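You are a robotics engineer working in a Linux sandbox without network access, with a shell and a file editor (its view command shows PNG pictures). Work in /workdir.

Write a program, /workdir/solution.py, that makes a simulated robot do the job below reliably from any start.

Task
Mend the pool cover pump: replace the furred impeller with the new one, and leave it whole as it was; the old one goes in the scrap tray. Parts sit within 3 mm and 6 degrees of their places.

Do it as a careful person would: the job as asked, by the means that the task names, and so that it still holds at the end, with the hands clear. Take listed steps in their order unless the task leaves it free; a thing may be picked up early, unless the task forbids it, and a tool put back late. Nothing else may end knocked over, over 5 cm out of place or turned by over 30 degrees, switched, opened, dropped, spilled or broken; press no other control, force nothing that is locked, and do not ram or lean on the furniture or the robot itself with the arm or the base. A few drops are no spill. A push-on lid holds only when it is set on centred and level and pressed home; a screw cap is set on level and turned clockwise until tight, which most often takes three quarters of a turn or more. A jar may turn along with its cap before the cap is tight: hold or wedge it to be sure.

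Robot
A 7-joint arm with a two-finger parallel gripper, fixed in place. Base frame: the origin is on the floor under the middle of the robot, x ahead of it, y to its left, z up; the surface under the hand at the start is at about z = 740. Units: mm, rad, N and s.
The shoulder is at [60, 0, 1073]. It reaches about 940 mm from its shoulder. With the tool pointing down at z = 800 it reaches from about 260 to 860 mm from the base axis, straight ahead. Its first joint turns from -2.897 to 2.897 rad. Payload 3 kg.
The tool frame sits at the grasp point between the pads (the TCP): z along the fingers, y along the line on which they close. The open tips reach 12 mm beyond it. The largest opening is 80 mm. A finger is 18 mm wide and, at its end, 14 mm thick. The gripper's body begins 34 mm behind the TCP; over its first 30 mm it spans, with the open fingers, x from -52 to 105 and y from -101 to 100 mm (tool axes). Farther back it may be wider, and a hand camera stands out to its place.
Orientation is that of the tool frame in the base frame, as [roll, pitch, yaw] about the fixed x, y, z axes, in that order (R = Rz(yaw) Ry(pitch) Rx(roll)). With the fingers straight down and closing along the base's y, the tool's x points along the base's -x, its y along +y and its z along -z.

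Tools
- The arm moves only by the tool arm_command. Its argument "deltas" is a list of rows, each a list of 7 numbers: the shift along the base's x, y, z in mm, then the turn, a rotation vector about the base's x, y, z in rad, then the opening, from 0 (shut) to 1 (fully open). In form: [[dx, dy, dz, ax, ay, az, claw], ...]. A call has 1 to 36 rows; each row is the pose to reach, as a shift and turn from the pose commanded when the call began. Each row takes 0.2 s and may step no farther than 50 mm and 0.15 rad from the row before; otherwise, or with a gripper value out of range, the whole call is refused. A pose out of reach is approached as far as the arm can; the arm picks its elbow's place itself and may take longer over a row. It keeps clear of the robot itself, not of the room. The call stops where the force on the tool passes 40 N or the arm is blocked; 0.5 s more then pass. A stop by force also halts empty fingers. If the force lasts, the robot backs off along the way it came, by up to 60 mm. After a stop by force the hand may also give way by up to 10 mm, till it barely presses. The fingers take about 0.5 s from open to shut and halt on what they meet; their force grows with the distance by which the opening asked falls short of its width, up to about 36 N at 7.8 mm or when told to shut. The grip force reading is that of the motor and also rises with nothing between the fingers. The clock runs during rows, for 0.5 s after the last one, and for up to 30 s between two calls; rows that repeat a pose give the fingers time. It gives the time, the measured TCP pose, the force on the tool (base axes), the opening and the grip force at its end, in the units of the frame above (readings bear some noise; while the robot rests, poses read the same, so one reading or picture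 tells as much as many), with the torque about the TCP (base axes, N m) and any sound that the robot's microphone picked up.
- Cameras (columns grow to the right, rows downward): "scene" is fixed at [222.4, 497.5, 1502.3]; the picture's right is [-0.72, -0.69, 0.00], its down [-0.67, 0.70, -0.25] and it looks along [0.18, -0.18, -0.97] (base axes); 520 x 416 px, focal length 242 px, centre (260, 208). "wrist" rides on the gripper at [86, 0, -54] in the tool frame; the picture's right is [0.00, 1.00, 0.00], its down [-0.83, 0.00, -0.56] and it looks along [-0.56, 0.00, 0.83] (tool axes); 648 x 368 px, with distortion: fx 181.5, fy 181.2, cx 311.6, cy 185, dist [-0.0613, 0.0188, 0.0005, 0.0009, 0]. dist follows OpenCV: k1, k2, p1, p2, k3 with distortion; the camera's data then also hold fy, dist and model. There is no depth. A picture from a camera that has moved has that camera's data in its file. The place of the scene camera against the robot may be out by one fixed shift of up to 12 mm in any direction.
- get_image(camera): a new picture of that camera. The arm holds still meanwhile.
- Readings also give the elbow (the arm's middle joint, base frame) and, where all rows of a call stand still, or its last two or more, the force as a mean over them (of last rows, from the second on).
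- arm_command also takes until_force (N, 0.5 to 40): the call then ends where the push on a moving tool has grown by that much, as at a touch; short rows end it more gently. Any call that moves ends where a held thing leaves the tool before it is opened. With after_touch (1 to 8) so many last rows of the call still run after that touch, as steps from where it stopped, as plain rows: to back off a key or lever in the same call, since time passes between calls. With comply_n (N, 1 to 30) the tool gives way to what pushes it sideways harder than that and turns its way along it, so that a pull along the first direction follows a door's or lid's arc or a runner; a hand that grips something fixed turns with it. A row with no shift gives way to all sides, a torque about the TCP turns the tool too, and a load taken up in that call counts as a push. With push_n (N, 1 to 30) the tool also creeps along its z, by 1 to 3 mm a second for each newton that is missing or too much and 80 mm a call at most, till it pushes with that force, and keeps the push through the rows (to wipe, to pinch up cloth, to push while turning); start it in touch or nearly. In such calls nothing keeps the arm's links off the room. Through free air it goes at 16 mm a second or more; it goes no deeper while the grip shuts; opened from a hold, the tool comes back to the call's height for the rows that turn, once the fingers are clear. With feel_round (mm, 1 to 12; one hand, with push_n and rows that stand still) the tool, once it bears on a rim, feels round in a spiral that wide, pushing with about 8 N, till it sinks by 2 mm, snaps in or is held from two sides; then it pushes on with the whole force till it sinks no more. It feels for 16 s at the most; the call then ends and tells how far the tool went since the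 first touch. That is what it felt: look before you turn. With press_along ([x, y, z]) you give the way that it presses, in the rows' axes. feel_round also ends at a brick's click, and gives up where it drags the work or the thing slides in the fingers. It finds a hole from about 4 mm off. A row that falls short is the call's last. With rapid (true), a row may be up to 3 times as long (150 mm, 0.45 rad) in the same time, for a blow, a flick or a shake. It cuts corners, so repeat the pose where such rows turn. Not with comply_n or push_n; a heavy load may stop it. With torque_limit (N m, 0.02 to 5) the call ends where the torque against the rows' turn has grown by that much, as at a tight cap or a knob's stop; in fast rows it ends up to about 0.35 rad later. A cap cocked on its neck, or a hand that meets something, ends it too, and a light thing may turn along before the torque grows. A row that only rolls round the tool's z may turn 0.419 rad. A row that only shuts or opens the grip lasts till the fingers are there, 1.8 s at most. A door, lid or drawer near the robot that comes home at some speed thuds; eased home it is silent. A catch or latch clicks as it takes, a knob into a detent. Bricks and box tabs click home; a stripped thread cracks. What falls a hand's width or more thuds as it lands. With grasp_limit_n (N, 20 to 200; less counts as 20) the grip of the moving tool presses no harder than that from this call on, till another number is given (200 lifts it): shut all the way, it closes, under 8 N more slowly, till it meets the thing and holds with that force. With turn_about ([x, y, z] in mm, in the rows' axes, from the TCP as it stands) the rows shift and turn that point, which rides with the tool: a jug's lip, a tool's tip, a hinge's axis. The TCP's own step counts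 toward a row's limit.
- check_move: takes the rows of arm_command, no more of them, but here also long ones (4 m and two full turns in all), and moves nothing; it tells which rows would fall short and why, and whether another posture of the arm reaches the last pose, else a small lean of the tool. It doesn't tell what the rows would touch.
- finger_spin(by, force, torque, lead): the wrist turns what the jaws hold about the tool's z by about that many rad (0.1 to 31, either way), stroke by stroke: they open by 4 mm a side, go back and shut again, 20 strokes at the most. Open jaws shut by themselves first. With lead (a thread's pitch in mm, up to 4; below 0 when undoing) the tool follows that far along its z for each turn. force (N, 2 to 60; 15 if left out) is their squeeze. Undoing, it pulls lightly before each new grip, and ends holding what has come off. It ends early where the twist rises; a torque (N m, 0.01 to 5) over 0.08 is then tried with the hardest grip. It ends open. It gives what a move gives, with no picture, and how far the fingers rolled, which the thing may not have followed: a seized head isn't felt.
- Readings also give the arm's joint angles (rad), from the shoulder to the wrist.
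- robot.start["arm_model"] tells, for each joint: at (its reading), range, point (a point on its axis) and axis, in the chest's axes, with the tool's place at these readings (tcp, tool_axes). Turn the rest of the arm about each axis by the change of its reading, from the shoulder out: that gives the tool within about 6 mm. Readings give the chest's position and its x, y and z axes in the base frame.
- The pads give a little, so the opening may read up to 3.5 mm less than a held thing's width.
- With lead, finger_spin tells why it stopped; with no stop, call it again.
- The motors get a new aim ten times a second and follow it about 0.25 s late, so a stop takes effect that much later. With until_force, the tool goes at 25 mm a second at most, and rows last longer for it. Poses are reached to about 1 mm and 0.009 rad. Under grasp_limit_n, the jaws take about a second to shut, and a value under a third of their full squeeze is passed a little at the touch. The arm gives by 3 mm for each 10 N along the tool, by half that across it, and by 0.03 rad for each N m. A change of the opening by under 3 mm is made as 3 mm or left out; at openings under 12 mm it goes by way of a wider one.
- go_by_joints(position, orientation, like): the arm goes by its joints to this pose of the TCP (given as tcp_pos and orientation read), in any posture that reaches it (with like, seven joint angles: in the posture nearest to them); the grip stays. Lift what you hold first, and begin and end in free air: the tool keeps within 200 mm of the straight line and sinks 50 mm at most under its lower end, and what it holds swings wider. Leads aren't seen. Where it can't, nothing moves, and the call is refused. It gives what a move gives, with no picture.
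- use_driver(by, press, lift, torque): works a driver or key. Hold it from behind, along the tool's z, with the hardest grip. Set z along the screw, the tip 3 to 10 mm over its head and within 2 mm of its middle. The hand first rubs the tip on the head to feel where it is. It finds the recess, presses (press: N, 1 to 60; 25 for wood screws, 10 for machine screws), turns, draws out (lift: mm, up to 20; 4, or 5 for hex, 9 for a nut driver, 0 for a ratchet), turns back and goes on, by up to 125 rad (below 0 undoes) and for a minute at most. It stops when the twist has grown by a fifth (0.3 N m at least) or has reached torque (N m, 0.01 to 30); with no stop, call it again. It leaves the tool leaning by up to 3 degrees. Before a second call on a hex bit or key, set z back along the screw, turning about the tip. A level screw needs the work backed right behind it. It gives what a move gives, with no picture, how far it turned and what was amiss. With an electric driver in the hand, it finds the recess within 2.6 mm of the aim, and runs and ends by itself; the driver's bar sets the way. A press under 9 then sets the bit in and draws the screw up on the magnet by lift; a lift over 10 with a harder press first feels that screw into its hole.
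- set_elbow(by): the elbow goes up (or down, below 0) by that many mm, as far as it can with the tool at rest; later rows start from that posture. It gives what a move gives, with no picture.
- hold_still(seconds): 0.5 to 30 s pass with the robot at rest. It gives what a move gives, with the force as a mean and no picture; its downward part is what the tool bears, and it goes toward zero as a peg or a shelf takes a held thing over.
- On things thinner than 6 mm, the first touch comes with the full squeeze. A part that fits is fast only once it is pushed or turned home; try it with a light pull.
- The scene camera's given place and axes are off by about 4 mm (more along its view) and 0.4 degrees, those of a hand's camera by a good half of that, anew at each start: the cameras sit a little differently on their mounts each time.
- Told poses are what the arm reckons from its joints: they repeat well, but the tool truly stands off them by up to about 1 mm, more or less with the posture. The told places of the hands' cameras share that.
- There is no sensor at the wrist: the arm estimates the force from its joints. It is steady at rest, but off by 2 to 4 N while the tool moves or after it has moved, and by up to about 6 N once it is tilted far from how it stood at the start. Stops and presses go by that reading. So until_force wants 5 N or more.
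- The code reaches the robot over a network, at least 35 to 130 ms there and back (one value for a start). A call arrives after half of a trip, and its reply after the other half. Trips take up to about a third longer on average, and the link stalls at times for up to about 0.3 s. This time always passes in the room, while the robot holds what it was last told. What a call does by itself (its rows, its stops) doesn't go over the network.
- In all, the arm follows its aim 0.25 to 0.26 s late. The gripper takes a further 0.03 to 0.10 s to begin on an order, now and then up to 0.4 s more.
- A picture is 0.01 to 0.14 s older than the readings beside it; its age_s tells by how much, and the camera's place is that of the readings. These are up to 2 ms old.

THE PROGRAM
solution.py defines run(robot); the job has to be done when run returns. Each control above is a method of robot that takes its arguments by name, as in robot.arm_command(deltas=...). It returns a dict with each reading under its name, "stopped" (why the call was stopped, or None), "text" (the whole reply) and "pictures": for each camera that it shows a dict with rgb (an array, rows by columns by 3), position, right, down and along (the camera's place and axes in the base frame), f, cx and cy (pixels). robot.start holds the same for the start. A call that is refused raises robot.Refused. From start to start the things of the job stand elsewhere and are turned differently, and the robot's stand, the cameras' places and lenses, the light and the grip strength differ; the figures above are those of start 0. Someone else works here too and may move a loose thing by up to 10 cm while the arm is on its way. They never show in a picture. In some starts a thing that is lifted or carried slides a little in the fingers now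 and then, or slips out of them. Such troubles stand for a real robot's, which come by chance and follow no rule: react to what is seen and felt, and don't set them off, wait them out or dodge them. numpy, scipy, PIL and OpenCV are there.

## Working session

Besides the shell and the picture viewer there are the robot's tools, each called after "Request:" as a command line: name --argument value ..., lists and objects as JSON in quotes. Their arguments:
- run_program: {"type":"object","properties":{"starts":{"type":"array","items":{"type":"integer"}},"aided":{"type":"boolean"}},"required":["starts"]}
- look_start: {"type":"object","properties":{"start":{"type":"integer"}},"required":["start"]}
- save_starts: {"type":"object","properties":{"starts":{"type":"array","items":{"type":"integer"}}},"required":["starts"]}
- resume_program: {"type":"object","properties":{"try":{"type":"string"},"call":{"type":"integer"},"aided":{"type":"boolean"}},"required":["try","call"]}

Start 0 reads:
clock: 0.0
tcp_pos: [434.2, 196.1, 1043.4]
orientation: [-3.141, 0.0, 3.142]
ft_force: [0.0, 0.0, 0.0]
torque: [0.0, 0.0, 0.0]
finger_gap: 80.1
grip_force: 0.1
joint angles: [0.48, -0.346, 0.002, 2.515, 0.002, 0.972, 0.482]
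elbow: [34.0, -12.9, 1398.0]
chest position: [0.0, -0.1, 1072.9]
chest axes: [[1.0, 0.0002, 0.0], [-0.0002, 1.0, 0.0], [0.0, 0.0, 1.0]]
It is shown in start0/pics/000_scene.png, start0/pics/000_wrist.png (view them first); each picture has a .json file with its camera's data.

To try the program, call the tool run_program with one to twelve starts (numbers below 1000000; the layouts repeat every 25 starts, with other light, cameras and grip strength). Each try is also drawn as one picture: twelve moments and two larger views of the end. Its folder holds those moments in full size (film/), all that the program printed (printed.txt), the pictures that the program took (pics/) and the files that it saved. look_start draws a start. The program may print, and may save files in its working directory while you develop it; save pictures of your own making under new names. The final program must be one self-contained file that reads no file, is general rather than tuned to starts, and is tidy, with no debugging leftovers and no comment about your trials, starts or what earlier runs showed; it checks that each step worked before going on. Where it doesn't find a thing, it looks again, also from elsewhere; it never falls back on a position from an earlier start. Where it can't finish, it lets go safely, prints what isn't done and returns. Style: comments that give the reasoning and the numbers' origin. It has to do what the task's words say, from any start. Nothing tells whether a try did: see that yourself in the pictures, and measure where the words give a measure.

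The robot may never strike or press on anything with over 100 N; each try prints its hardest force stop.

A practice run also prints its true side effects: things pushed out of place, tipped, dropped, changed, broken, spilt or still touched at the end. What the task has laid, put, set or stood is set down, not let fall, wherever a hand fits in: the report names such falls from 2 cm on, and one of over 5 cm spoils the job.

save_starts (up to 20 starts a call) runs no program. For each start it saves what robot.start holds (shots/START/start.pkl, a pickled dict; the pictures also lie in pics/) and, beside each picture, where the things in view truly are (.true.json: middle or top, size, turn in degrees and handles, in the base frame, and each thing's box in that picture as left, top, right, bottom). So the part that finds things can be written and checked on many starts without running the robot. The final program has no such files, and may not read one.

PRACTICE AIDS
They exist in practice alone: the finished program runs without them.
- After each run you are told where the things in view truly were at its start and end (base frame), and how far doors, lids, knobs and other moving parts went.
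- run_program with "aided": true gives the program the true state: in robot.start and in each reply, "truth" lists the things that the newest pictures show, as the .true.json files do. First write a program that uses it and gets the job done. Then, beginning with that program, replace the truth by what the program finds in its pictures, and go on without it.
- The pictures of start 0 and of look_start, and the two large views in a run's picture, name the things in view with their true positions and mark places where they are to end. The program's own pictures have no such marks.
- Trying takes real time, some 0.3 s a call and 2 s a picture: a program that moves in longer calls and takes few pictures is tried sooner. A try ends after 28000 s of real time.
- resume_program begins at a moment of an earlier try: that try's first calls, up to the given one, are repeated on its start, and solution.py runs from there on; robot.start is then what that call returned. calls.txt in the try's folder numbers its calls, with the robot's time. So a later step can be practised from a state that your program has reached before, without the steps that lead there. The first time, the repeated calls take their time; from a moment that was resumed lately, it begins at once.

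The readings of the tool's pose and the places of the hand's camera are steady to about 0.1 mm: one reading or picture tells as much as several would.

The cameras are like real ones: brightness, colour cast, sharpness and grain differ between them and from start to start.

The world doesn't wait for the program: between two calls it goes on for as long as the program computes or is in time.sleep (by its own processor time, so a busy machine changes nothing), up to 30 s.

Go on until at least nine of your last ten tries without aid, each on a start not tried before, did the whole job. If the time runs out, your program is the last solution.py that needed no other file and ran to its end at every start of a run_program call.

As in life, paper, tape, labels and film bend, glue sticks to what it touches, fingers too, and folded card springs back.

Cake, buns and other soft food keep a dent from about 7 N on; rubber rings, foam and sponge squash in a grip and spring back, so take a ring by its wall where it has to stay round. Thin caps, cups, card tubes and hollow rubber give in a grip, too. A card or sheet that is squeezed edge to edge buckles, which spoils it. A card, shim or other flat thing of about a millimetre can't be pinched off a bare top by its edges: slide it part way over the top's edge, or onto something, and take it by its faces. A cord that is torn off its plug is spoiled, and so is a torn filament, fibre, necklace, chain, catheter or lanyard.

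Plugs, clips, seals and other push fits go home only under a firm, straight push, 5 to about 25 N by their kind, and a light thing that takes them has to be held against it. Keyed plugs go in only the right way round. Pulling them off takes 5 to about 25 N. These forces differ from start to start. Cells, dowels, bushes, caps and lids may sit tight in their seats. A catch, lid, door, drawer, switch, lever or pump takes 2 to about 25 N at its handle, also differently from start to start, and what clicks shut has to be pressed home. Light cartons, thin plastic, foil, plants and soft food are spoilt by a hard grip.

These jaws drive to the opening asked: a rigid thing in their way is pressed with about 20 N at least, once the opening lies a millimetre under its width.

```bash
cd /workdir; ls -laR . | head -50; cat start0/pics/*.json; nproc; python3 -c "import cv2, scipy, numpy; print(cv2.__version__, scipy.__version__, numpy.__version__)"
```

```text
.:
total 16
drwxr-xr-x  4 agent agent 4096 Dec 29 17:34 .
drwxr-xr-x 22 root  root  4096 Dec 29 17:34 ..
drwxr-xr-x  2 agent agent 4096 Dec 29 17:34 pics
drwxr-xr-x  3 agent agent 4096 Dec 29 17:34 start0

./pics:
total 8
drwxr-xr-x 2 agent agent 4096 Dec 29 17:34 .
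drwxr-xr-x 4 agent agent 4096 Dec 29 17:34 ..

./start0:
total 12
drwxr-xr-x 3 agent agent 4096 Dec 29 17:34 .
drwxr-xr-x 4 agent agent 4096 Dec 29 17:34 ..
drwxr-xr-x 2 agent agent 4096 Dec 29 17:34 pics

./start0/pics:
total 716
drwxr-xr-x 2 agent agent   4096 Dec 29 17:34 .
drwxr-xr-x 3 agent agent   4096 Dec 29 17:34 ..
-rw-r--r-- 1 agent agent    196 Jan  1  1970 000_scene.json
-rw-r--r-- 1 agent agent 368662 Jan  1  1970 000_scene.png
-rw-r--r-- 1 agent agent    272 Jan  1  1970 000_wrist.json
-rw-r--r-- 1 agent agent 340513 Jan  1  1970 000_wrist.png
{"position": [222.4, 497.5, 1502.3], "right": [-0.7195, -0.6945, 0.0], "down": [-0.6718, 0.696, -0.2533], "along": [0.1759, -0.1823, -0.9674], "f": 241.8, "cx": 260.0, "cy": 208.0, "age_s": 0.117}{"position": [349.7, 195.7, 1098.6], "right": [-0.0002, 1.0, 0.0014], "down": [0.8263, -0.0006, 0.5633], "along": [0.5633, 0.0013, -0.8263], "f": 181.5, "cx": 311.6, "cy": 185.0, "fy": 181.2, "dist": [-0.0613, 0.0188, 0.0005, 0.0009, 0], "model": "radial", "age_s": 0.032}2
4.12.0 1.16.1 2.3.5
```

View /workdir/start0/pics/000_scene.png

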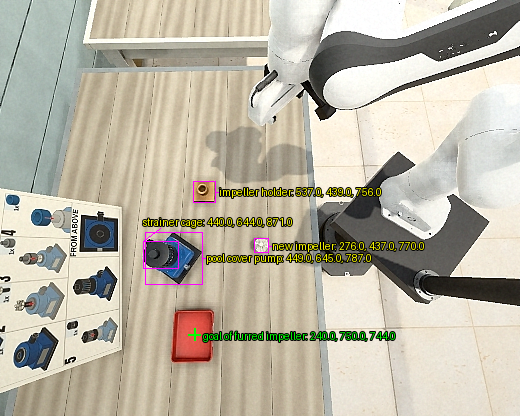

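View /workdir/start0/pics/000_wrist.png

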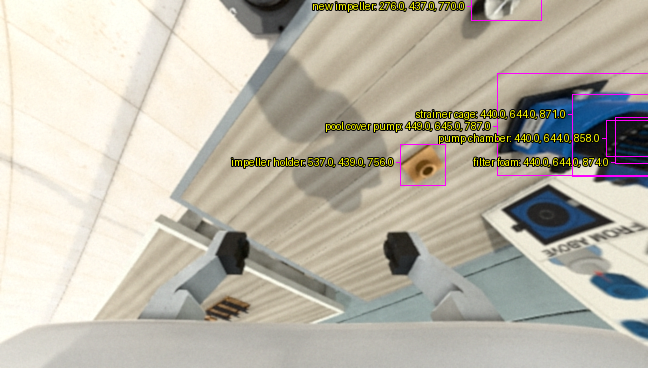

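Request:
save_starts --starts '[0,1,2,3,4,5,6,7,8,9,10,11]'

```text
shots/0: start.pkl, pics/000_scene.true.json, pics/000_wrist.true.json
shots/1: start.pkl, pics/000_scene.true.json, pics/000_wrist.true.json
shots/2: start.pkl, pics/000_scene.true.json, pics/000_wrist.true.json
shots/3: start.pkl, pics/000_scene.true.json, pics/000_wrist.true.json
shots/4: start.pkl, pics/000_scene.true.json, pics/000_wrist.true.json
shots/5: start.pkl, pics/000_scene.true.json, pics/000_wrist.true.json
shots/6: start.pkl, pics/000_scene.true.json, pics/000_wrist.true.json
shots/7: start.pkl, pics/000_scene.true.json, pics/000_wrist.true.json
shots/8: start.pkl, pics/000_scene.true.json, pics/000_wrist.true.json
shots/9: start.pkl, pics/000_scene.true.json, pics/000_wrist.true.json
shots/10: start.pkl, pics/000_scene.true.json, pics/000_wrist.true.json
shots/11: start.pkl, pics/000_scene.true.json, pics/000_wrist.true.json
```

Request:
look_start --start 1

```text
clock: 0.0
tcp_pos: [226.9, 374.9, 1077.8]
orientation: [3.14, 0.0, -3.142]
ft_force: [0.0, 0.0, 0.0]
torque: [0.0, 0.0, 0.0]
finger_gap: 80.1
grip_force: 0.2
joint angles: [1.134, -0.424, 0.016, 2.491, 0.009, 1.073, 1.145]
elbow: [35.9, -48.9, 1394.8]
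chest position: [-0.2, -0.0, 1073.1]
chest axes: [[1.0, 0.0002, 0.0], [-0.0002, 1.0, 0.0], [0.0, 0.0, 1.0]]
pictures: runs/002_start1/pics/000_scene.png, runs/002_start1/pics/000_wrist.png
```

```bash
cd /workdir; for i in 0 1; do cat shots/$i/pics/000_scene.true.json; echo; cat shots/$i/pics/000_wrist.true.json; echo; done; python3 -c "
import pickle
d=pickle.load(open('shots/0/start.pkl','rb'))
for k,v in d.items():
    if k=='pictures':
        for c,p in v.items(): print(c,{a:(b if a!='rgb' else b.shape) for a,b in p.items()})
    else: print(k,v)
"; ls shots/0/pics
```

```text
{"time_s": 0.0, "things": [{"name": "pool cover pump", "centre": [449.0, 645.0, 787.0], "size": [134.0, 116.0, 95.0], "yaw": 11.0, "tilt": 0, "foot_top_z": [740.0, 835.0], "box": [145, 232, 202, 284]}, {"name": "new impeller", "centre": [276.0, 437.0, 770.0], "size": [41.0, 41.0, 61.0], "yaw": -153.0, "tilt": 0, "foot_top_z": [740.0, 801.0], "box": [254, 238, 268, 252]}, {"name": "filter foam", "centre": [440.0, 644.0, 874.0], "size": [48.0, 48.0, 25.0], "yaw": 11.0, "tilt": 0, "foot_top_z": [861.0, 886.0]}, {"name": "pump chamber", "centre": [440.0, 644.0, 858.0], "size": [56.0, 56.0, 60.0], "yaw": 11.0, "tilt": 0, "foot_top_z": [828.0, 888.0]}, {"name": "strainer cage", "centre": [440.0, 644.0, 871.0], "size": [63.0, 63.0, 85.0], "yaw": 11.0, "tilt": 0, "foot_top_z": [828.0, 913.0], "box": [143, 241, 178, 268]}, {"name": "scrap", "top": [240.0, 750.0, 744.0], "size": [124.0, 104.0], "yaw": -45.0}, {"name": "impeller holder", "centre": [537.0, 439.0, 756.0], "size": [70.0, 70.0, 32.0], "yaw": -45.0, "tilt": 0, "foot_top_z": [740.0, 772.0], "box": [193, 181, 215, 202]}]}
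{"time_s": 0.0, "things": [{"name": "pool cover pump", "centre": [449.0, 645.0, 787.0], "size": [134.0, 116.0, 95.0], "yaw": 11.0, "tilt": 0, "foot_top_z": [740.0, 835.0], "box": [497, 73, 668, 175]}, {"name": "new impeller", "centre": [276.0, 437.0, 770.0], "size": [41.0, 41.0, 61.0], "yaw": -153.0, "tilt": 0, "foot_top_z": [740.0, 801.0], "box": [471, -37, 541, 20]}, {"name": "filter foam", "centre": [440.0, 644.0, 874.0], "size": [48.0, 48.0, 25.0], "yaw": 11.0, "tilt": 0, "foot_top_z": [861.0, 886.0], "box": [615, 117, 732, 163]}, {"name": "pump chamber", "centre": [440.0, 644.0, 858.0], "size": [56.0, 56.0, 60.0], "yaw": 11.0, "tilt": 0, "foot_top_z": [828.0, 888.0], "box": [606, 120, 672, 156]}, {"name": "strainer cage", "centre": [440.0, 644.0, 871.0], "size": [63.0, 63.0, 85.0], "yaw": 11.0, "tilt": 0, "foot_top_z": [828.0, 913.0], "box": [572, 94, 830, 176]}, {"name": "scrap", "top": [240.0, 750.0, 744.0], "size": [124.0, 104.0], "yaw": -45.0}, {"name": "impeller holder", "centre": [537.0, 439.0, 756.0], "size": [70.0, 70.0, 32.0], "yaw": -45.0, "tilt": 0, "foot_top_z": [740.0, 772.0], "box": [400, 144, 445, 185]}]}
{"time_s": 0.0, "things": [{"name": "pool cover pump", "centre": [486.0, 516.0, 787.0], "size": [134.0, 116.0, 95.0], "yaw": -25.0, "tilt": 0, "foot_top_z": [740.0, 835.0], "box": [158, 203, 203, 249]}, {"name": "new impeller", "centre": [766.0, 445.0, 770.0], "size": [41.0, 41.0, 61.0], "yaw": 130.0, "tilt": 0, "foot_top_z": [740.0, 801.0], "box": [136, 165, 149, 180]}, {"name": "filter foam", "centre": [478.0, 519.0, 874.0], "size": [48.0, 48.0, 25.0], "yaw": -25.0, "tilt": 0, "foot_top_z": [861.0, 886.0]}, {"name": "strainer cage", "centre": [478.0, 519.0, 871.0], "size": [63.0, 63.0, 85.0], "yaw": -25.0, "tilt": 0, "foot_top_z": [828.0, 913.0], "box":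 [152, 192, 184, 223]}, {"name": "scrap", "top": [346.0, 714.0, 744.0], "size": [124.0, 104.0], "yaw": -45.0}]}
{"time_s": 0.0, "things": [{"name": "pool cover pump", "centre": [486.0, 516.0, 787.0], "size": [134.0, 116.0, 95.0], "yaw": -25.0, "tilt": 0, "foot_top_z": [740.0, 835.0], "box": [335, 184, 392, 244]}, {"name": "new impeller", "centre": [766.0, 445.0, 770.0], "size": [41.0, 41.0, 61.0], "yaw": 130.0, "tilt": 0, "foot_top_z": [740.0, 801.0], "box": [325, 262, 337, 280]}, {"name": "filter foam", "centre": [478.0, 519.0, 874.0], "size": [48.0, 48.0, 25.0], "yaw": -25.0, "tilt": 0, "foot_top_z": [861.0, 886.0], "box": [364, 232, 383, 246]}, {"name": "strainer cage", "centre": [478.0, 519.0, 871.0], "size": [63.0, 63.0, 85.0], "yaw": -25.0, "tilt": 0, "foot_top_z": [828.0, 913.0], "box": [357, 219, 387, 262]}, {"name": "scrap", "top": [346.0, 714.0, 744.0], "size": [124.0, 104.0], "yaw": -45.0}]}
stopped None
text clock: 0.0
tcp_pos: [434.2, 196.1, 1043.4]
orientation: [-3.141, 0.0, 3.142]
ft_force: [0.0, 0.0, 0.0]
torque: [0.0, 0.0, 0.0]
finger_gap: 80.1
grip_force: 0.1
joint angles: [0.48, -0.346, 0.002, 2.515, 0.002, 0.972, 0.482]
elbow: [34.0, -12.9, 1398.0]
chest position: [0.0, -0.1, 1072.9]
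chest axes: [[1.0, 0.0002, 0.0], [-0.0002, 1.0, 0.0], [0.0, 0.0, 1.0]]
clock 0.0
tcp_pos [434.2, 196.1, 1043.4]
orientation [-3.141, 0.0, 3.142]
ft_force [0.0, 0.0, 0.0]
torque [0.0, 0.0, 0.0]
finger_gap 80.1
grip_force 0.1
joint angles [0.48, -0.346, 0.002, 2.515, 0.002, 0.972, 0.482]
elbow [34.0, -12.9, 1398.0]
chest position [0.0, -0.1, 1072.9]
chest axes [[1.0, 0.0002, 0.0], [-0.0002, 1.0, 0.0], [0.0, 0.0, 1.0]]
scene {'position': array([ 222.4,  497.5, 1502.3]), 'right': array([-0.7195, -0.6945,  0.    ]), 'down': array([-0.6718,  0.696 , -0.2533]), 'along': array([ 0.1759, -0.1823, -0.9674]), 'f': 241.8, 'cx': 260.0, 'cy': 208.0, 'age_s': 0.117, 'rgb': (416, 520, 3)}
wrist {'position': array([ 349.7,  195.7, 1098.6]), 'right': array([-2.0e-04,  1.0e+00,  1.4e-03]), 'down': array([ 8.263e-01, -6.000e-04,  5.633e-01]), 'along': array([ 0.5633,  0.0013, -0.8263]), 'f': 181.5, 'cx': 311.6, 'cy': 185.0, 'fy': 181.2, 'dist': array([-0.0613,  0.0188,  0.0005,  0.0009,  0.    ]), 'model': 'radial', 'age_s': 0.032, 'rgb': (368, 648, 3)}
arm_model {'at': [0.47979, -0.3461, 0.00262, 2.5145, 0.00105, 0.97215, 0.48119], 'range': [[-2.86234, 2.86234], [-1.72788, 1.72788], [-2.86234, 2.86234], [0.10472, 3.03687], [-2.86234, 2.86234], [-0.57596, 3.12414], [-3.64774, 2.07694]], 'point': [[60.0, 0.0, 0.0], [60.0, 0.0, 0.0], [-35.1, -49.5, 297.3], [33.7, -13.5, 325.3], [356.1, 155.2, 177.4], [356.1, 155.2, 177.4], [434.2, 196.0, 70.4]], 'axis': [[0.0, 0.0, 1.0], [-0.4616, 0.8871, 0.0], [-0.3009, -0.1565, 0.9407], [-0.4637, 0.886, -0.0009], [0.7326, 0.3829, -0.5627], [-0.4632, 0.8862, -0.0001], [0.0008, 0.0004, -1.0]], 'slides': [False, False, False, False, False, False, False], 'tcp': [434.3, 196.0, -29.6], 'tool_axes': [[-1.0, -0.0004, -0.0008], [-0.0004, 1.0, 0.0004], [0.0008, 0.0004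, -1.0]]}
000_scene.json
000_scene.png
000_scene.true.json
000_wrist.json
000_wrist.png
000_wrist.true.json
```

View /workdir/runs/002_start1/pics/000_scene.png

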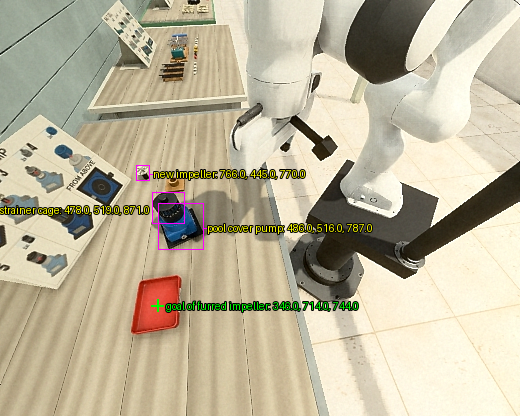

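View /workdir/runs/002_start1/pics/000_wrist.png

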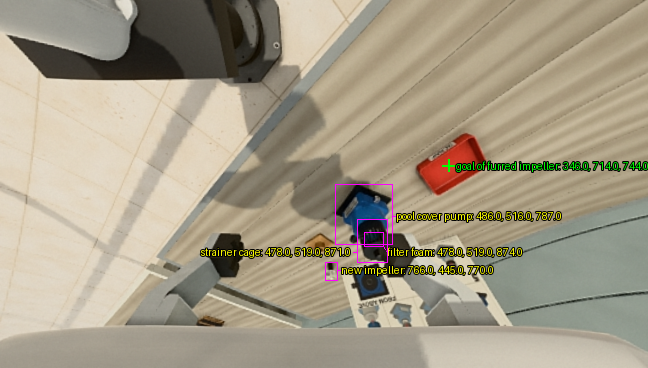

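Request:
save_starts --starts '[12,13,14,15,16,17,18,19,20,21,22,23,24,25,26]'

```text
shots/12: start.pkl, pics/000_scene.true.json, pics/000_wrist.true.json
shots/13: start.pkl, pics/000_scene.true.json, pics/000_wrist.true.json
shots/14: start.pkl, pics/000_scene.true.json, pics/000_wrist.true.json
shots/15: start.pkl, pics/000_scene.true.json, pics/000_wrist.true.json
shots/16: start.pkl, pics/000_scene.true.json, pics/000_wrist.true.json
shots/17: start.pkl, pics/000_scene.true.json, pics/000_wrist.true.json
shots/18: start.pkl, pics/000_scene.true.json, pics/000_wrist.true.json
shots/19: start.pkl, pics/000_scene.true.json, pics/000_wrist.true.json
shots/20: start.pkl, pics/000_scene.true.json, pics/000_wrist.true.json
shots/21: start.pkl, pics/000_scene.true.json, pics/000_wrist.true.json
shots/22: start.pkl, pics/000_scene.true.json, pics/000_wrist.true.json
shots/23: start.pkl, pics/000_scene.true.json, pics/000_wrist.true.json
shots/24: start.pkl, pics/000_scene.true.json, pics/000_wrist.true.json
shots/25: start.pkl, pics/000_scene.true.json, pics/000_wrist.true.json
shots/26: start.pkl, pics/000_scene.true.json, pics/000_wrist.true.json
```

```bash
cd /workdir; cat > summ.py <<'E'
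import json,pickle,numpy as np,cv2
ims=[]
for i in range(27):
    d=pickle.load(open(f'shots/{i}/start.pkl','rb'))
    T={}
    for c in ('scene','wrist'):
        for t in json.load(open(f'shots/{i}/pics/000_{c}.true.json'))['things']: T[t['name']]=t
    print(i,d['tcp_pos'],d['orientation'],d['chest position'],d['scene']['position'] if 'scene' in d else d['pictures']['scene']['position'], d['scene']['rgb'].shape, d['scene']['f'],d['wrist']['rgb'].shape,d['wrist']['f'])
    for n,t in T.items(): print('    ',n,t.get('centre',t.get('top')),t['size'],t['yaw'],t.get('foot_top_z'))
    ims.append(cv2.resize(d['scene']['rgb'][:,:,::-1],(520,416)))
for k in range(3):
    cv2.imwrite(f'pics/scenes{k}.png',np.vstack([np.hstack(ims[k*9+r*3:k*9+r*3+3]) for r in range(3)]))
E
python3 summ.py
```

```text
Traceback (most recent call last):
  File "/workdir/summ.py", line 8, in <module>
    print(i,d['tcp_pos'],d['orientation'],d['chest position'],d['scene']['position'] if 'scene' in d else d['pictures']['scene']['position'], d['scene']['rgb'].shape, d['scene']['f'],d['wrist']['rgb'].shape,d['wrist']['f'])
                                                                                                                                              ~^^^^^^^^^
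KeyError: 'scene'
```

```bash
cd /workdir; cat > summ.py <<'E'
import json,pickle,numpy as np,cv2
ims=[]
for i in range(27):
    d=pickle.load(open(f'shots/{i}/start.pkl','rb'))
    if i==1: print(d.keys())
    P=d.get('pictures',d)
    T={}
    for c in ('scene','wrist'):
        for t in json.load(open(f'shots/{i}/pics/000_{c}.true.json'))['things']: T[t['name']]=t
    print(i,d['tcp_pos'],d['orientation'],d['chest position'],P['scene']['position'], P['scene']['rgb'].shape, P['scene']['f'],P['wrist']['rgb'].shape,P['wrist']['f'])
    for n,t in T.items(): print('    ',n,t.get('centre',t.get('top')),t['size'],t['yaw'],t.get('foot_top_z'))
    ims.append(cv2.resize(P['scene']['rgb'][:,:,::-1],(520,416)))
for k in range(3):
    cv2.imwrite(f'pics/scenes{k}.png',np.vstack([np.hstack(ims[k*9+r*3:k*9+r*3+3]) for r in range(3)]))
E
python3 summ.py
```

```text
0 [434.2, 196.1, 1043.4] [-3.141, 0.0, 3.142] [0.0, -0.1, 1072.9] [ 222.4  497.5 1502.3] (416, 520, 3) 241.8 (368, 648, 3) 181.5
     pool cover pump [449.0, 645.0, 787.0] [134.0, 116.0, 95.0] 11.0 [740.0, 835.0]
     new impeller [276.0, 437.0, 770.0] [41.0, 41.0, 61.0] -153.0 [740.0, 801.0]
     filter foam [440.0, 644.0, 874.0] [48.0, 48.0, 25.0] 11.0 [861.0, 886.0]
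     pump chamber [440.0, 644.0, 858.0] [56.0, 56.0, 60.0] 11.0 [828.0, 888.0]
     strainer cage [440.0, 644.0, 871.0] [63.0, 63.0, 85.0] 11.0 [828.0, 913.0]
     scrap [240.0, 750.0, 744.0] [124.0, 104.0] -45.0 None
     impeller holder [537.0, 439.0, 756.0] [70.0, 70.0, 32.0] -45.0 [740.0, 772.0]
dict_keys(['stopped', 'text', 'clock', 'tcp_pos', 'orientation', 'ft_force', 'torque', 'finger_gap', 'grip_force', 'joint angles', 'elbow', 'chest position', 'chest axes', 'pictures', 'arm_model'])
1 [226.9, 374.9, 1077.8] [3.14, 0.0, -3.142] [-0.2, -0.0, 1073.1] [  54.5  643.8 1344.3] (416, 520, 3) 208.2 (368, 648, 3) 181.5
     pool cover pump [486.0, 516.0, 787.0] [134.0, 116.0, 95.0] -25.0 [740.0, 835.0]
     new impeller [766.0, 445.0, 770.0] [41.0, 41.0, 61.0] 130.0 [740.0, 801.0]
     filter foam [478.0, 519.0, 874.0] [48.0, 48.0, 25.0] -25.0 [861.0, 886.0]
     strainer cage [478.0, 519.0, 871.0] [63.0, 63.0, 85.0] -25.0 [828.0, 913.0]
     scrap [346.0, 714.0, 744.0] [124.0, 104.0] -45.0 None
2 [463.5, 295.8, 1090.8] [3.142, 0.0, 3.142] [-0.1, -0.0, 1073.1] [ 226.5 -643.8 1505.4] (416, 520, 3) 215.4 (368, 648, 3) 181.5
     pool cover pump [528.0, 648.0, 787.0] [134.0, 116.0, 95.0] -44.0 [740.0, 835.0]
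     new impeller [357.0, 622.0, 770.0] [41.0, 41.0, 61.0] -63.0 [740.0, 801.0]
     filter foam [522.0, 655.0, 874.0] [48.0, 48.0, 25.0] -44.0 [861.0, 886.0]
     pump chamber [522.0, 655.0, 858.0] [56.0, 56.0, 60.0] -44.0 [828.0, 888.0]
     strainer cage [522.0, 655.0, 871.0] [63.0, 63.0, 85.0] -44.0 [828.0, 913.0]
     scrap [240.0, 750.0, 744.0] [124.0, 104.0] -45.0 None
     impeller holder [537.0, 438.0, 756.0] [70.0, 70.0, 32.0] -45.0 [740.0, 772.0]
3 [103.3, 429.5, 1069.2] [-3.142, 0.0, -3.141] [0.1, -0.1, 1073.0] [ 397.6 -637.9 1510.2] (416, 520, 3) 236.8 (368, 648, 3) 181.5
     pool cover pump [557.0, 593.0, 787.0] [134.0, 116.0, 95.0] -33.0 [740.0, 835.0]
     new impeller [398.0, 376.0, 770.0] [41.0, 41.0, 61.0] 24.0 [740.0, 801.0]
     filter foam [549.0, 598.0, 874.0] [48.0, 48.0, 25.0] -33.0 [861.0, 886.0]
     strainer cage [549.0, 598.0, 871.0] [63.0, 63.0, 85.0] -33.0 [828.0, 913.0]
     scrap [390.0, 728.0, 744.0] [124.0, 104.0] 21.0 None
4 [128.9, 418.7, 1126.8] [3.141, 0.0, 3.141] [-0.1, 0.1, 1073.0] [ 400.8 -637.2 1511.9] (416, 520, 3) 259.5 (368, 648, 3) 181.5
     pool cover pump [510.0, 634.0, 787.0] [134.0, 116.0, 95.0] -38.0 [740.0, 835.0]
     new impeller [534.0, 395.0, 757.0] [41.0, 41.0, 61.0] -29.0 [729.0, 785.0]
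     strainer cage [503.0, 639.0, 871.0] [63.0, 63.0, 85.0] -38.0 [828.0, 913.0]
     scrap [276.0, 785.0, 744.0] [124.0, 104.0] -45.0 None
5 [189.6, 421.4, 1104.5] [-3.141, 0.0, -3.141] [-0.1, -0.1, 1073.1] [ 397.5  646.9 1502.5] (416, 520, 3) 221.8 (368, 648, 3) 181.5
     pool cover pump [338.0, 582.0, 787.0] [134.0, 116.0, 95.0] -136.0 [740.0, 835.0]
     new impeller [477.0, 437.0, 770.0] [41.0, 41.0, 61.0] 100.0 [740.0, 801.0]
     filter foam [345.0, 588.0, 874.0] [48.0, 48.0, 25.0] -136.0 [861.0, 886.0]
     strainer cage [345.0, 588.0, 871.0] [63.0, 63.0, 85.0] -136.0 [828.0, 913.0]
     scrap [276.0, 785.0, 744.0] [124.0, 104.0] -45.0 None
6 [185.4, 431.5, 1086.1] [-3.141, 0.0, -3.141] [0.1, -0.0, 1072.9] [ 399.7  645.1 1502.8] (416, 520, 3) 225.9 (368, 648, 3) 181.5
     pool cover pump [469.0, 420.0, 787.0] [134.0, 116.0, 95.0] -15.0 [740.0, 835.0]
     new impeller [625.0, 588.0, 770.0] [41.0, 41.0, 61.0] -19.0 [740.0, 801.0]
     filter foam [460.0, 422.0, 874.0] [48.0, 48.0, 25.0] -15.0 [861.0, 886.0]
     strainer cage [460.0, 422.0, 871.0] [63.0, 63.0, 85.0] -15.0 [828.0, 913.0]
     scrap [417.0, 714.0, 744.0] [124.0, 104.0] -45.0 None
7 [469.9, 0.3, 1070.1] [-3.141, 0.0, -3.142] [0.1, -0.0, 1073.1] [  47.9 -638.4 1349. ] (416, 520, 3) 208.7 (368, 648, 3) 181.5
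     pool cover pump [620.0, 564.0, 787.0] [134.0, 116.0, 95.0] -22.0 [740.0, 835.0]
     new impeller [552.0, 287.0, 770.0] [41.0, 41.0, 61.0] -34.0 [740.0, 801.0]
     filter foam [611.0, 567.0, 874.0] [48.0, 48.0, 25.0] -22.0 [861.0, 886.0]
     pump chamber [611.0, 567.0, 858.0] [56.0, 56.0, 60.0] -22.0 [828.0, 888.0]
     strainer cage [611.0, 567.0, 871.0] [63.0, 63.0, 85.0] -22.0 [828.0, 913.0]
     scrap [311.0, 679.0, 744.0] [124.0, 104.0] -45.0 None
8 [3.2, 398.3, 1094.2] [-3.141, 0.0, 3.141] [-0.1, -0.1, 1073.1] [ 218.6 -489.5 1507.2] (416, 520, 3) 228.4 (368, 648, 3) 181.5
     pool cover pump [452.0, 600.0, 787.0] [134.0, 116.0, 95.0] -73.0 [740.0, 835.0]
     new impeller [738.0, 428.0, 770.0] [41.0, 41.0, 61.0] -120.0 [740.0, 801.0]
     filter foam [449.0, 608.0, 874.0] [48.0, 48.0, 25.0] -73.0 [861.0, 886.0]
     strainer cage [449.0, 608.0, 871.0] [63.0, 63.0, 85.0] -73.0 [828.0, 913.0]
     scrap [311.0, 750.0, 744.0] [124.0, 104.0] -45.0 None
9 [51.9, 421.7, 1146.5] [3.142, 0.0, -3.142] [-0.0, -0.0, 1073.0] [ 397.2  645.6 1502.9] (416, 520, 3) 216.5 (368, 648, 3) 181.5
     pool cover pump [397.0, 638.0, 787.0] [134.0, 116.0, 95.0] -12.0 [740.0, 835.0]
     new impeller [427.0, 486.0, 770.0] [41.0, 41.0, 61.0] 60.0 [740.0, 801.0]
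     strainer cage [388.0, 640.0, 871.0] [63.0, 63.0, 85.0] -12.0 [828.0, 913.0]
     scrap [240.0, 820.0, 744.0] [124.0, 104.0] -45.0 None
10 [367.8, 364.2, 1122.3] [3.141, 0.0, -3.141] [0.0, 0.1, 1072.8] [  52.8 -637.4 1512.1] (416, 520, 3) 243.3 (368, 648, 3) 181.5
     pool cover pump [542.0, 604.0, 787.0] [134.0, 116.0, 95.0] -105.0 [740.0, 835.0]
     new impeller [627.0, 436.0, 770.0] [41.0, 41.0, 61.0] 59.0 [740.0, 801.0]
     filter foam [544.0, 613.0, 874.0] [48.0, 48.0, 25.0] -105.0 [861.0, 886.0]
     strainer cage [544.0, 613.0, 871.0] [63.0, 63.0, 85.0] -105.0 [828.0, 913.0]
     scrap [417.0, 785.0, 744.0] [124.0, 104.0] -45.0 None
11 [356.6, 394.2, 1098.5] [-3.141, 0.0, 3.141] [0.0, -0.1, 1073.0] [  58.3  646.4 1345.4] (416, 520, 3) 237.7 (368, 648, 3) 181.5
     pool cover pump [469.0, 489.0, 787.0] [134.0, 116.0, 95.0] -35.0 [740.0, 835.0]
     new impeller [623.0, 324.0, 770.0] [41.0, 41.0, 61.0] -55.0 [740.0, 801.0]
     filter foam [461.0, 494.0, 874.0] [48.0, 48.0, 25.0] -35.0 [861.0, 886.0]
     strainer cage [461.0, 495.0, 871.0] [63.0, 63.0, 85.0] -35.0 [828.0, 913.0]
     scrap [346.0, 785.0, 744.0] [124.0, 104.0] -45.0 None
12 [176.0, 349.5, 1062.8] [3.141, 0.0, -3.14] [-0.0, -0.1, 1073.0] [  60.5  496.8 1347.7] (416, 520, 3) 233.6 (368, 648, 3) 181.5
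     pool cover pump [676.0, 437.0, 787.0] [134.0, 116.0, 95.0] -123.0 [740.0, 835.0]
     new impeller [590.0, 352.0, 770.0] [41.0, 41.0, 61.0] -159.0 [740.0, 801.0]
     filter foam [681.0, 445.0, 874.0] [48.0, 48.0, 25.0] -123.0 [861.0, 886.0]
     strainer cage [681.0, 445.0, 871.0] [63.0, 63.0, 85.0] -123.0 [828.0, 913.0]
     scrap [453.0, 537.0, 744.0] [124.0, 104.0] -45.0 None
13 [453.8, -2.2, 1127.9] [3.139, 0.0, 3.141] [0.0, 0.1, 1073.0] [ 223.4  642.5 1504.7] (416, 520, 3) 236.9 (368, 648, 3) 181.5
     pool cover pump [644.0, 503.0, 787.0] [134.0, 116.0, 95.0] -114.0 [740.0, 835.0]
     new impeller [614.0, 253.0, 780.0] [41.0, 41.0, 61.0] 138.0 [750.0, 811.0]
     filter foam [648.0, 511.0, 874.0] [48.0, 48.0, 25.0] -114.0 [861.0, 886.0]
     strainer cage [648.0, 511.0, 871.0] [63.0, 63.0, 85.0] -114.0 [828.0, 913.0]
     scrap [452.0, 537.0, 744.0] [124.0, 104.0] -45.0 None
14 [265.3, 420.2, 1043.8] [-3.142, 0.0, 3.141] [-0.1, 0.0, 1073.0] [ 395.8  499.  1502.6] (416, 520, 3) 235.8 (368, 648, 3) 181.5
     pool cover pump [427.0, 607.0, 787.0] [134.0, 116.0, 95.0] -96.0 [740.0, 835.0]
     new impeller [391.0, 397.0, 770.0] [41.0, 41.0, 61.0] -161.0 [740.0, 801.0]
     filter foam [428.0, 616.0, 874.0] [48.0, 48.0, 25.0] -96.0 [861.0, 886.0]
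     strainer cage [428.0, 616.0, 871.0] [63.0, 63.0, 85.0] -96.0 [828.0, 913.0]
     scrap [276.0, 714.0, 744.0] [124.0, 104.0] -45.0 None
     scrap tray [276.0, 714.0, 752.0] [130.0, 110.0, 25.0] -45.0 [740.0, 765.0]
     impeller holder [573.0, 403.0, 756.0] [70.0, 70.0, 32.0] -45.0 [740.0, 772.0]
15 [314.9, 448.0, 1100.0] [3.141, 0.0, 3.142] [-0.1, -0.1, 1073.1] [ 394.3 -640.5 1507.9] (416, 520, 3) 235.3 (368, 648, 3) 181.5
     pool cover pump [411.0, 707.0, 787.0] [134.0, 116.0, 95.0] -31.0 [740.0, 835.0]
     new impeller [390.0, 523.0, 770.0] [41.0, 41.0, 61.0] -149.0 [740.0, 801.0]
     filter foam [404.0, 711.0, 874.0] [48.0, 48.0, 25.0] -31.0 [861.0, 886.0]
     strainer cage [404.0, 711.0, 871.0] [63.0, 63.0, 85.0] -31.0 [828.0, 913.0]
     scrap [205.0, 785.0, 744.0] [124.0, 104.0] -45.0 None
     impeller holder [502.0, 474.0, 756.0] [70.0, 70.0, 32.0] -45.0 [740.0, 772.0]
16 [351.5, 132.8, 1125.7] [-3.141, 0.0, 3.141] [0.1, 0.0, 1072.9] [ 397.4  644.4 1503.4] (416, 520, 3) 225.2 (368, 648, 3) 181.5
     pool cover pump [325.0, 596.0, 787.0] [134.0, 116.0, 95.0] -72.0 [740.0, 835.0]
     new impeller [370.0, 453.0, 770.0] [41.0, 41.0, 61.0] 89.0 [740.0, 801.0]
     filter foam [322.0, 604.0, 874.0] [48.0, 48.0, 25.0] -72.0 [861.0, 886.0]
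     pump chamber [322.0, 604.0, 858.0] [56.0, 56.0, 60.0] -72.0 [828.0, 888.0]
     strainer cage [322.0, 604.0, 871.0] [63.0, 63.0, 85.0] -72.0 [828.0, 913.0]
     scrap [205.0, 785.0, 744.0] [124.0, 104.0] -45.0 None
17 [210.2, 368.8, 1056.6] [-3.14, 0.0, 3.142] [0.1, 0.1, 1072.9] [  58.4  502.4 1505.1] (416, 520, 3) 240.4 (368, 648, 3) 181.5
     pool cover pump [553.0, 597.0, 787.0] [134.0, 116.0, 95.0] -30.0 [740.0, 835.0]
     new impeller [695.0, 438.0, 770.0] [41.0, 41.0, 61.0] 37.0 [740.0, 801.0]
     strainer cage [545.0, 601.0, 871.0] [63.0, 63.0, 85.0] -30.0 [828.0, 913.0]
     scrap [346.0, 714.0, 744.0] [124.0, 104.0] -45.0 None
18 [-47.5, 483.1, 1077.1] [-3.142, 0.0, 3.142] [-0.1, -0.0, 1073.0] [ 396.  -489.3 1508.3] (416, 520, 3) 232.3 (368, 648, 3) 181.5
     pool cover pump [518.0, 611.0, 787.0] [134.0, 116.0, 95.0] -76.0 [740.0, 835.0]
     new impeller [617.0, 524.0, 780.0] [41.0, 41.0, 61.0] 109.0 [750.0, 811.0]
     filter foam [516.0, 619.0, 874.0] [48.0, 48.0, 25.0] -76.0 [861.0, 886.0]
     strainer cage [516.0, 619.0, 871.0] [63.0, 63.0, 85.0] -76.0 [828.0, 913.0]
     scrap [346.0, 785.0, 744.0] [124.0, 104.0] -45.0 None
19 [288.7, 480.2, 1143.0] [-3.14, 0.0, 3.142] [0.0, 0.1, 1073.1] [  59.1  648.8 1345.6] (416, 520, 3) 226.2 (368, 648, 3) 181.5
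     pool cover pump [457.0, 583.0, 787.0] [134.0, 116.0, 95.0] -46.0 [740.0, 835.0]
     new impeller [617.0, 548.0, 770.0] [41.0, 41.0, 61.0] -76.0 [740.0, 801.0]
     filter foam [451.0, 589.0, 874.0] [48.0, 48.0, 25.0] -46.0 [861.0, 886.0]
     strainer cage [451.0, 590.0, 871.0] [63.0, 63.0, 85.0] -46.0 [828.0, 913.0]
     scrap [276.0, 714.0, 744.0] [124.0, 104.0] -45.0 None
20 [353.6, 287.4, 1128.3] [3.142, 0.0, -3.141] [-0.0, 0.0, 1073.1] [  50.5 -488.9 1347.8] (416, 520, 3) 257.9 (368, 648, 3) 181.5
     pool cover pump [459.0, 660.0, 787.0] [134.0, 116.0, 95.0] -40.0 [740.0, 835.0]
     new impeller [674.0, 399.0, 770.0] [41.0, 41.0, 61.0] -108.0 [740.0, 801.0]
     filter foam [452.0, 666.0, 874.0] [48.0, 48.0, 25.0] -40.0 [861.0, 886.0]
     strainer cage [452.0, 666.0, 871.0] [63.0, 63.0, 85.0] -40.0 [828.0, 913.0]
     scrap [382.0, 820.0, 744.0] [124.0, 104.0] -45.0 None
21 [381.7, 300.4, 1067.5] [3.141, 0.0, -3.142] [-0.0, 0.1, 1073.1] [ 227.3  499.9 1504. ] (416, 520, 3) 197.4 (368, 648, 3) 181.5
     pool cover pump [435.0, 548.0, 787.0] [134.0, 116.0, 95.0] -14.0 [740.0, 835.0]
     new impeller [623.0, 528.0, 770.0] [41.0, 41.0, 61.0] -31.0 [740.0, 801.0]
     filter foam [427.0, 551.0, 874.0] [48.0, 48.0, 25.0] -14.0 [861.0, 886.0]
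     pump chamber [427.0, 551.0, 858.0] [56.0, 56.0, 60.0] -14.0 [828.0, 888.0]
     strainer cage [427.0, 551.0, 871.0] [63.0, 63.0, 85.0] -14.0 [828.0, 913.0]
     scrap [311.0, 750.0, 744.0] [124.0, 104.0] -45.0 None
     impeller holder [608.0, 439.0, 756.0] [70.0, 70.0, 32.0] -45.0 [740.0, 772.0]
22 [363.5, 297.0, 1093.8] [-3.141, -0.002, 3.14] [-0.0, -0.0, 1073.1] [ 219.3  645.1 1502.8] (416, 520, 3) 238.6 (368, 648, 3) 181.5
     pool cover pump [384.0, 592.0, 787.0] [134.0, 116.0, 95.0] -100.0 [740.0, 835.0]
     new impeller [655.0, 463.0, 770.0] [41.0, 41.0, 61.0] -57.0 [740.0, 801.0]
     filter foam [386.0, 601.0, 874.0] [48.0, 48.0, 25.0] -100.0 [861.0, 886.0]
     pump chamber [386.0, 601.0, 858.0] [56.0, 56.0, 60.0] -100.0 [828.0, 888.0]
     strainer cage [386.0, 601.0, 871.0] [63.0, 63.0, 85.0] -100.0 [828.0, 913.0]
     scrap [240.0, 750.0, 744.0] [124.0, 104.0] -45.0 None
     impeller holder [537.0, 439.0, 756.0] [70.0, 70.0, 32.0] -45.0 [740.0, 772.0]
23 [177.4, 382.5, 1047.5] [3.142, 0.0, -3.142] [-0.1, -0.1, 1073.0] [ 402.  -488.5 1348.9] (416, 520, 3) 217.8 (368, 648, 3) 181.5
     pool cover pump [480.0, 654.0, 787.0] [134.0, 116.0, 95.0] -95.0 [740.0, 835.0]
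     new impeller [445.0, 479.0, 770.0] [41.0, 41.0, 61.0] -83.0 [740.0, 801.0]
     strainer cage [481.0, 663.0, 871.0] [63.0, 63.0, 85.0] -95.0 [828.0, 913.0]
     scrap [276.0, 714.0, 744.0] [124.0, 104.0] -45.0 None
24 [219.6, 504.0, 1122.7] [3.142, 0.0, -3.142] [-0.2, -0.0, 1072.9] [ 394.5  647.7 1343.3] (416, 520, 3) 192.7 (368, 648, 3) 181.5
     pool cover pump [351.0, 617.0, 787.0] [134.0, 116.0, 95.0] -22.0 [740.0, 835.0]
     new impeller [287.0, 486.0, 770.0] [41.0, 41.0, 61.0] 88.0 [740.0, 801.0]
     filter foam [343.0, 620.0, 874.0] [48.0, 48.0, 25.0] -22.0 [861.0, 886.0]
     strainer cage [343.0, 621.0, 871.0] [63.0, 63.0, 85.0] -22.0 [828.0, 913.0]
     scrap [205.0, 785.0, 744.0] [124.0, 104.0] -45.0 None
25 [442.4, 320.8, 1070.5] [-3.141, 0.0, -3.14] [-0.1, 0.1, 1073.0] [ 221.9  647.5 1502.2] (416, 520, 3) 196.9 (368, 648, 3) 181.5
     pool cover pump [449.0, 645.0, 787.0] [134.0, 116.0, 95.0] 11.0 [740.0, 835.0]
     new impeller [276.0, 437.0, 770.0] [41.0, 41.0, 61.0] -153.0 [740.0, 801.0]
     filter foam [440.0, 644.0, 874.0] [48.0, 48.0, 25.0] 11.0 [861.0, 886.0]
     pump chamber [440.0, 644.0, 858.0] [56.0, 56.0, 60.0] 11.0 [828.0, 888.0]
     strainer cage [440.0, 644.0, 871.0] [63.0, 63.0, 85.0] 11.0 [828.0, 913.0]
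     scrap [240.0, 750.0, 744.0] [124.0, 104.0] -45.0 None
     impeller holder [537.0, 439.0, 756.0] [70.0, 70.0, 32.0] -45.0 [740.0, 772.0]
26 [382.0, 364.1, 1075.9] [-3.141, 0.0, -3.142] [-0.1, -0.2, 1073.0] [ 401.2  644.1 1343.3] (416, 520, 3) 210.7 (368, 648, 3) 181.5
     pool cover pump [486.0, 515.0, 787.0] [134.0, 116.0, 95.0] -25.0 [740.0, 835.0]
     new impeller [766.0, 445.0, 770.0] [41.0, 41.0, 61.0] 130.0 [740.0, 801.0]
     filter foam [478.0, 519.0, 874.0] [48.0, 48.0, 25.0] -25.0 [861.0, 886.0]
     strainer cage [478.0, 519.0, 871.0] [63.0, 63.0, 85.0] -25.0 [828.0, 913.0]
     scrap [346.0, 714.0, 744.0] [124.0, 104.0] -45.0 None
     impeller holder [643.0, 403.0, 756.0] [70.0, 70.0, 32.0] -45.0 [740.0, 772.0]
```

View /workdir/pics/scenes0.png

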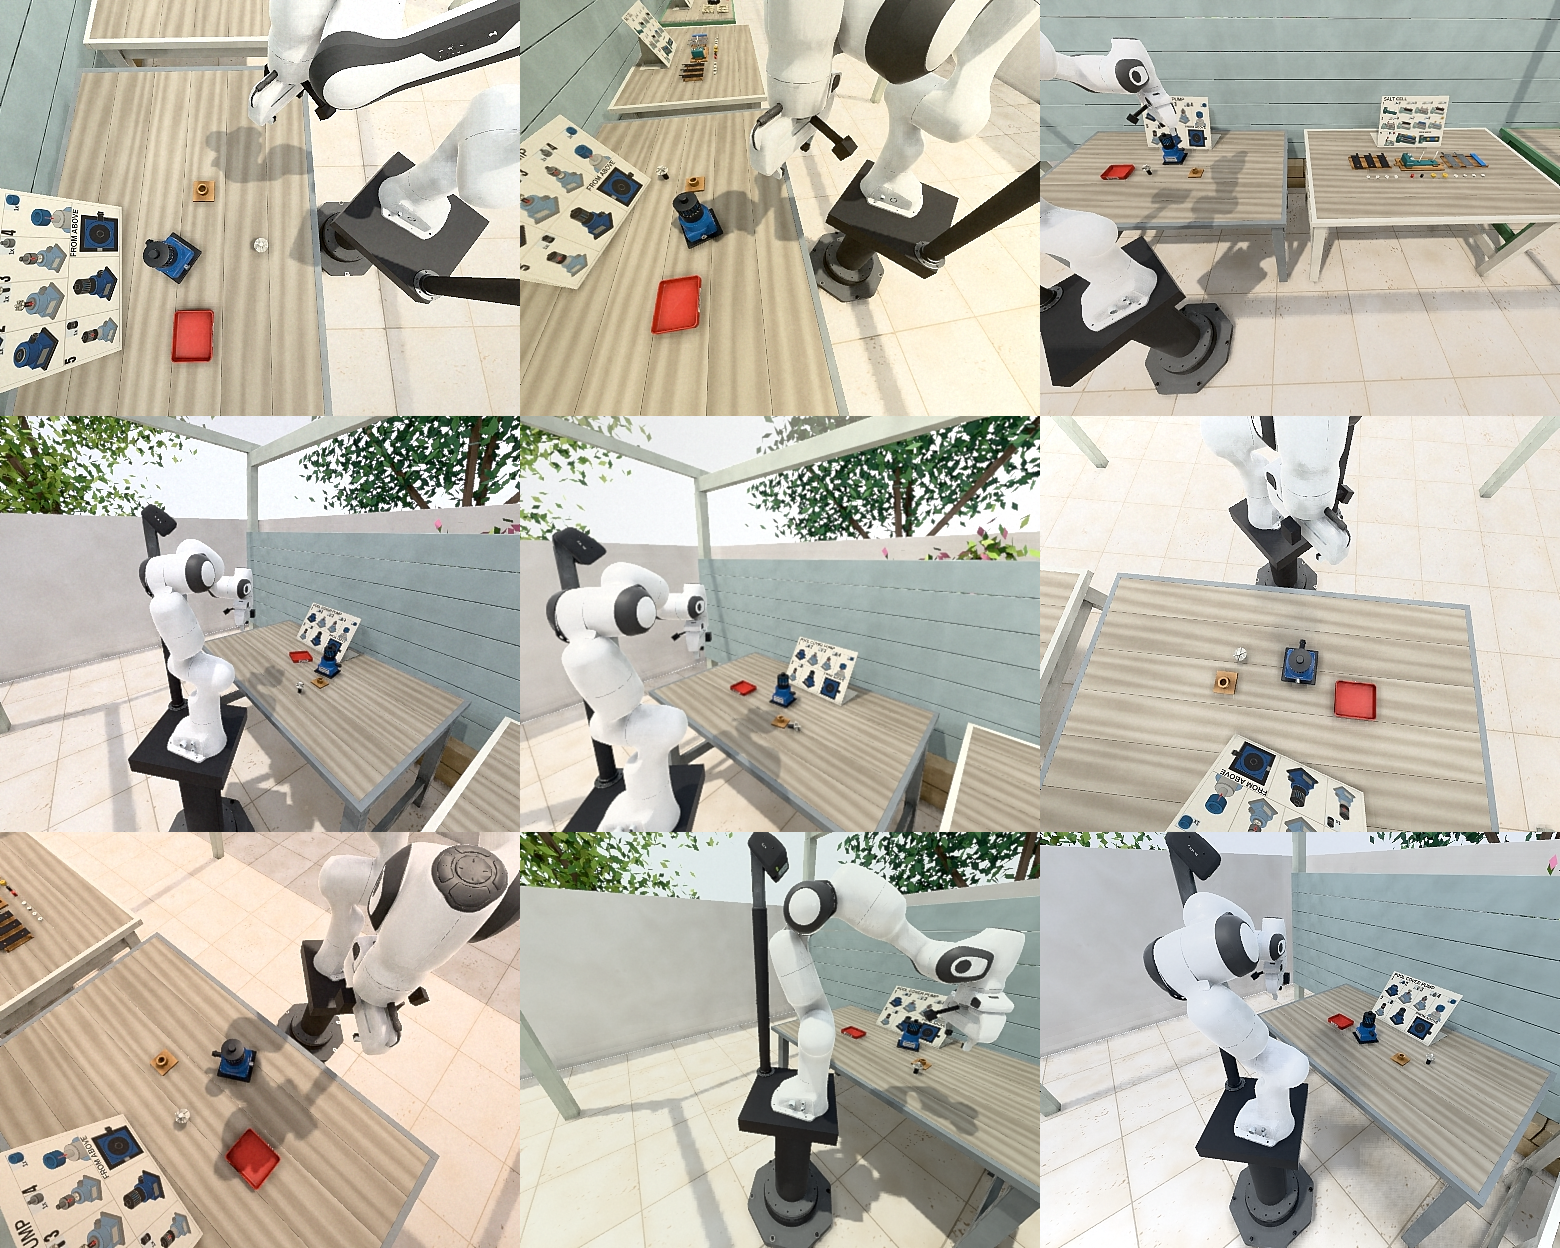

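```bash
cd /workdir; cat > lib.py <<'E'
import numpy as np, cv2, pickle, math
from scipy.spatial.transform import Rotation as Rot
def tool_R(az, tilt=0.0):
    """az: heading in which the camera looks (rad). tilt>0 leans the fingers away from the camera side"""
    R0=np.array([[-1,0,0],[0,1,0],[0,0,-1.]])
    return Rot.from_euler('z',az).as_matrix()@Rot.from_euler('y',-tilt).as_matrix()@R0
CAM=np.array([86,0,-54.])
class A:
    def __init__(s,robot):
        s.r=robot; s.last=robot.start; s.claw=1.0 if robot.start['finger_gap']>78 else 0.0; s.n=0
    @property
    def p(s): return np.array(s.last['tcp_pos'],float)
    @property
    def R(s): return Rot.from_euler('xyz',s.last['orientation']).as_matrix()
    def cmd(s,rows,**k):
        s.last=s.r.arm_command(deltas=[list(map(float,r)) for r in rows],**k); return s.last
    def show(s,tag=''):
        l=s.last
        print(tag,'t',l['clock'],'p',l['tcp_pos'],'o',l['orientation'],'F',l['ft_force'],'T',l['torque'],'gap',l['finger_gap'],l['grip_force'],'stop',l['stopped'], [x for x in l['text'].split('\n') if 'sound' in x or 'heard' in x])
    def go(s,p,R=None,claw=None,step=45,astep=0.14,**k):
        if claw is not None: s.claw=claw
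        if R is None: R=s.R
        for it in range(3):
            d=np.array(p,float)-s.p; rv=Rot.from_matrix(R@s.R.T).as_rotvec()
            n=max(1,math.ceil(np.linalg.norm(d)/step),math.ceil(np.linalg.norm(rv)/astep))
            rows=[list(d*i/n)+list(rv*i/n)+[s.claw] for i in range(1,n+1)]
            s.cmd(rows[:36],**k)
            if n<=36 or s.last['stopped']: break
        return s.last
    def grip(s,claw,**k):
        s.claw=claw
        return s.cmd([[0]*6+[claw]]*3,**k)
    def pic(s,name=None):
        r=s.r.get_image(camera='wrist')
        if name:
            pickle.dump(r,open(name+'.pkl','wb'))
        return r['pictures']['wrist']
    def look(s,target,dist,az,tilt=0,name=None):
        R=tool_R(az,tilt)
        along=R@np.array([-0.5633,0,0.8263])
        c=np.array(target)-along*dist
        s.go(c-R@CAM,R); s.show(name)
        return s.pic(name)
E
cat > mk.sh <<'E'
#!/bin/bash
cat lib.py "$1" > solution.py
E
chmod +x mk.sh
cat > e1.py <<'E'
def run(robot):
    a=A(robot)
    r=np.radians
    a.go([400,400,1100],tool_R(r(45)));a.show()
    print(a.last['text']); print(a.last.keys())
    a.pic('a0')
    a.go([500,560,1080],tool_R(r(45),r(25)));a.show()
    a.pic('a1')
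    a.go([560,620,1080],tool_R(r(45),r(25)));a.show()
    a.pic('a2')
    a.go([400,450,1100],tool_R(r(45)));a.show()
    a.go([400,590,950],tool_R(r(55)));a.show()
    a.pic('a3')
    a.go([440,644,950],tool_R(r(55)));a.show()
    a.pic('a4')
    a.go([370,545,950],tool_R(r(55)));a.show()
    a.go([385,565,860],tool_R(r(55),r(20)));a.show()
    a.pic('a5')
    a.go([370,545,950],tool_R(r(55)));a.show()
    a.go([276,437,950],tool_R(r(55)));a.show()
    a.go([276,437,830],tool_R(r(55)));a.show()
    a.pic('a6')
    a.go([250,400,790],tool_R(r(55),r(20)));a.show()
    a.pic('a7')
    a.go([250,400,900],tool_R(r(55)));a.show()
    a.go([537,439,900],tool_R(r(40)));a.show()
    a.go([537,439,820],tool_R(r(40)));a.show()
    a.pic('a8')
E
./mk.sh e1.py
```

```text
(no output)
```

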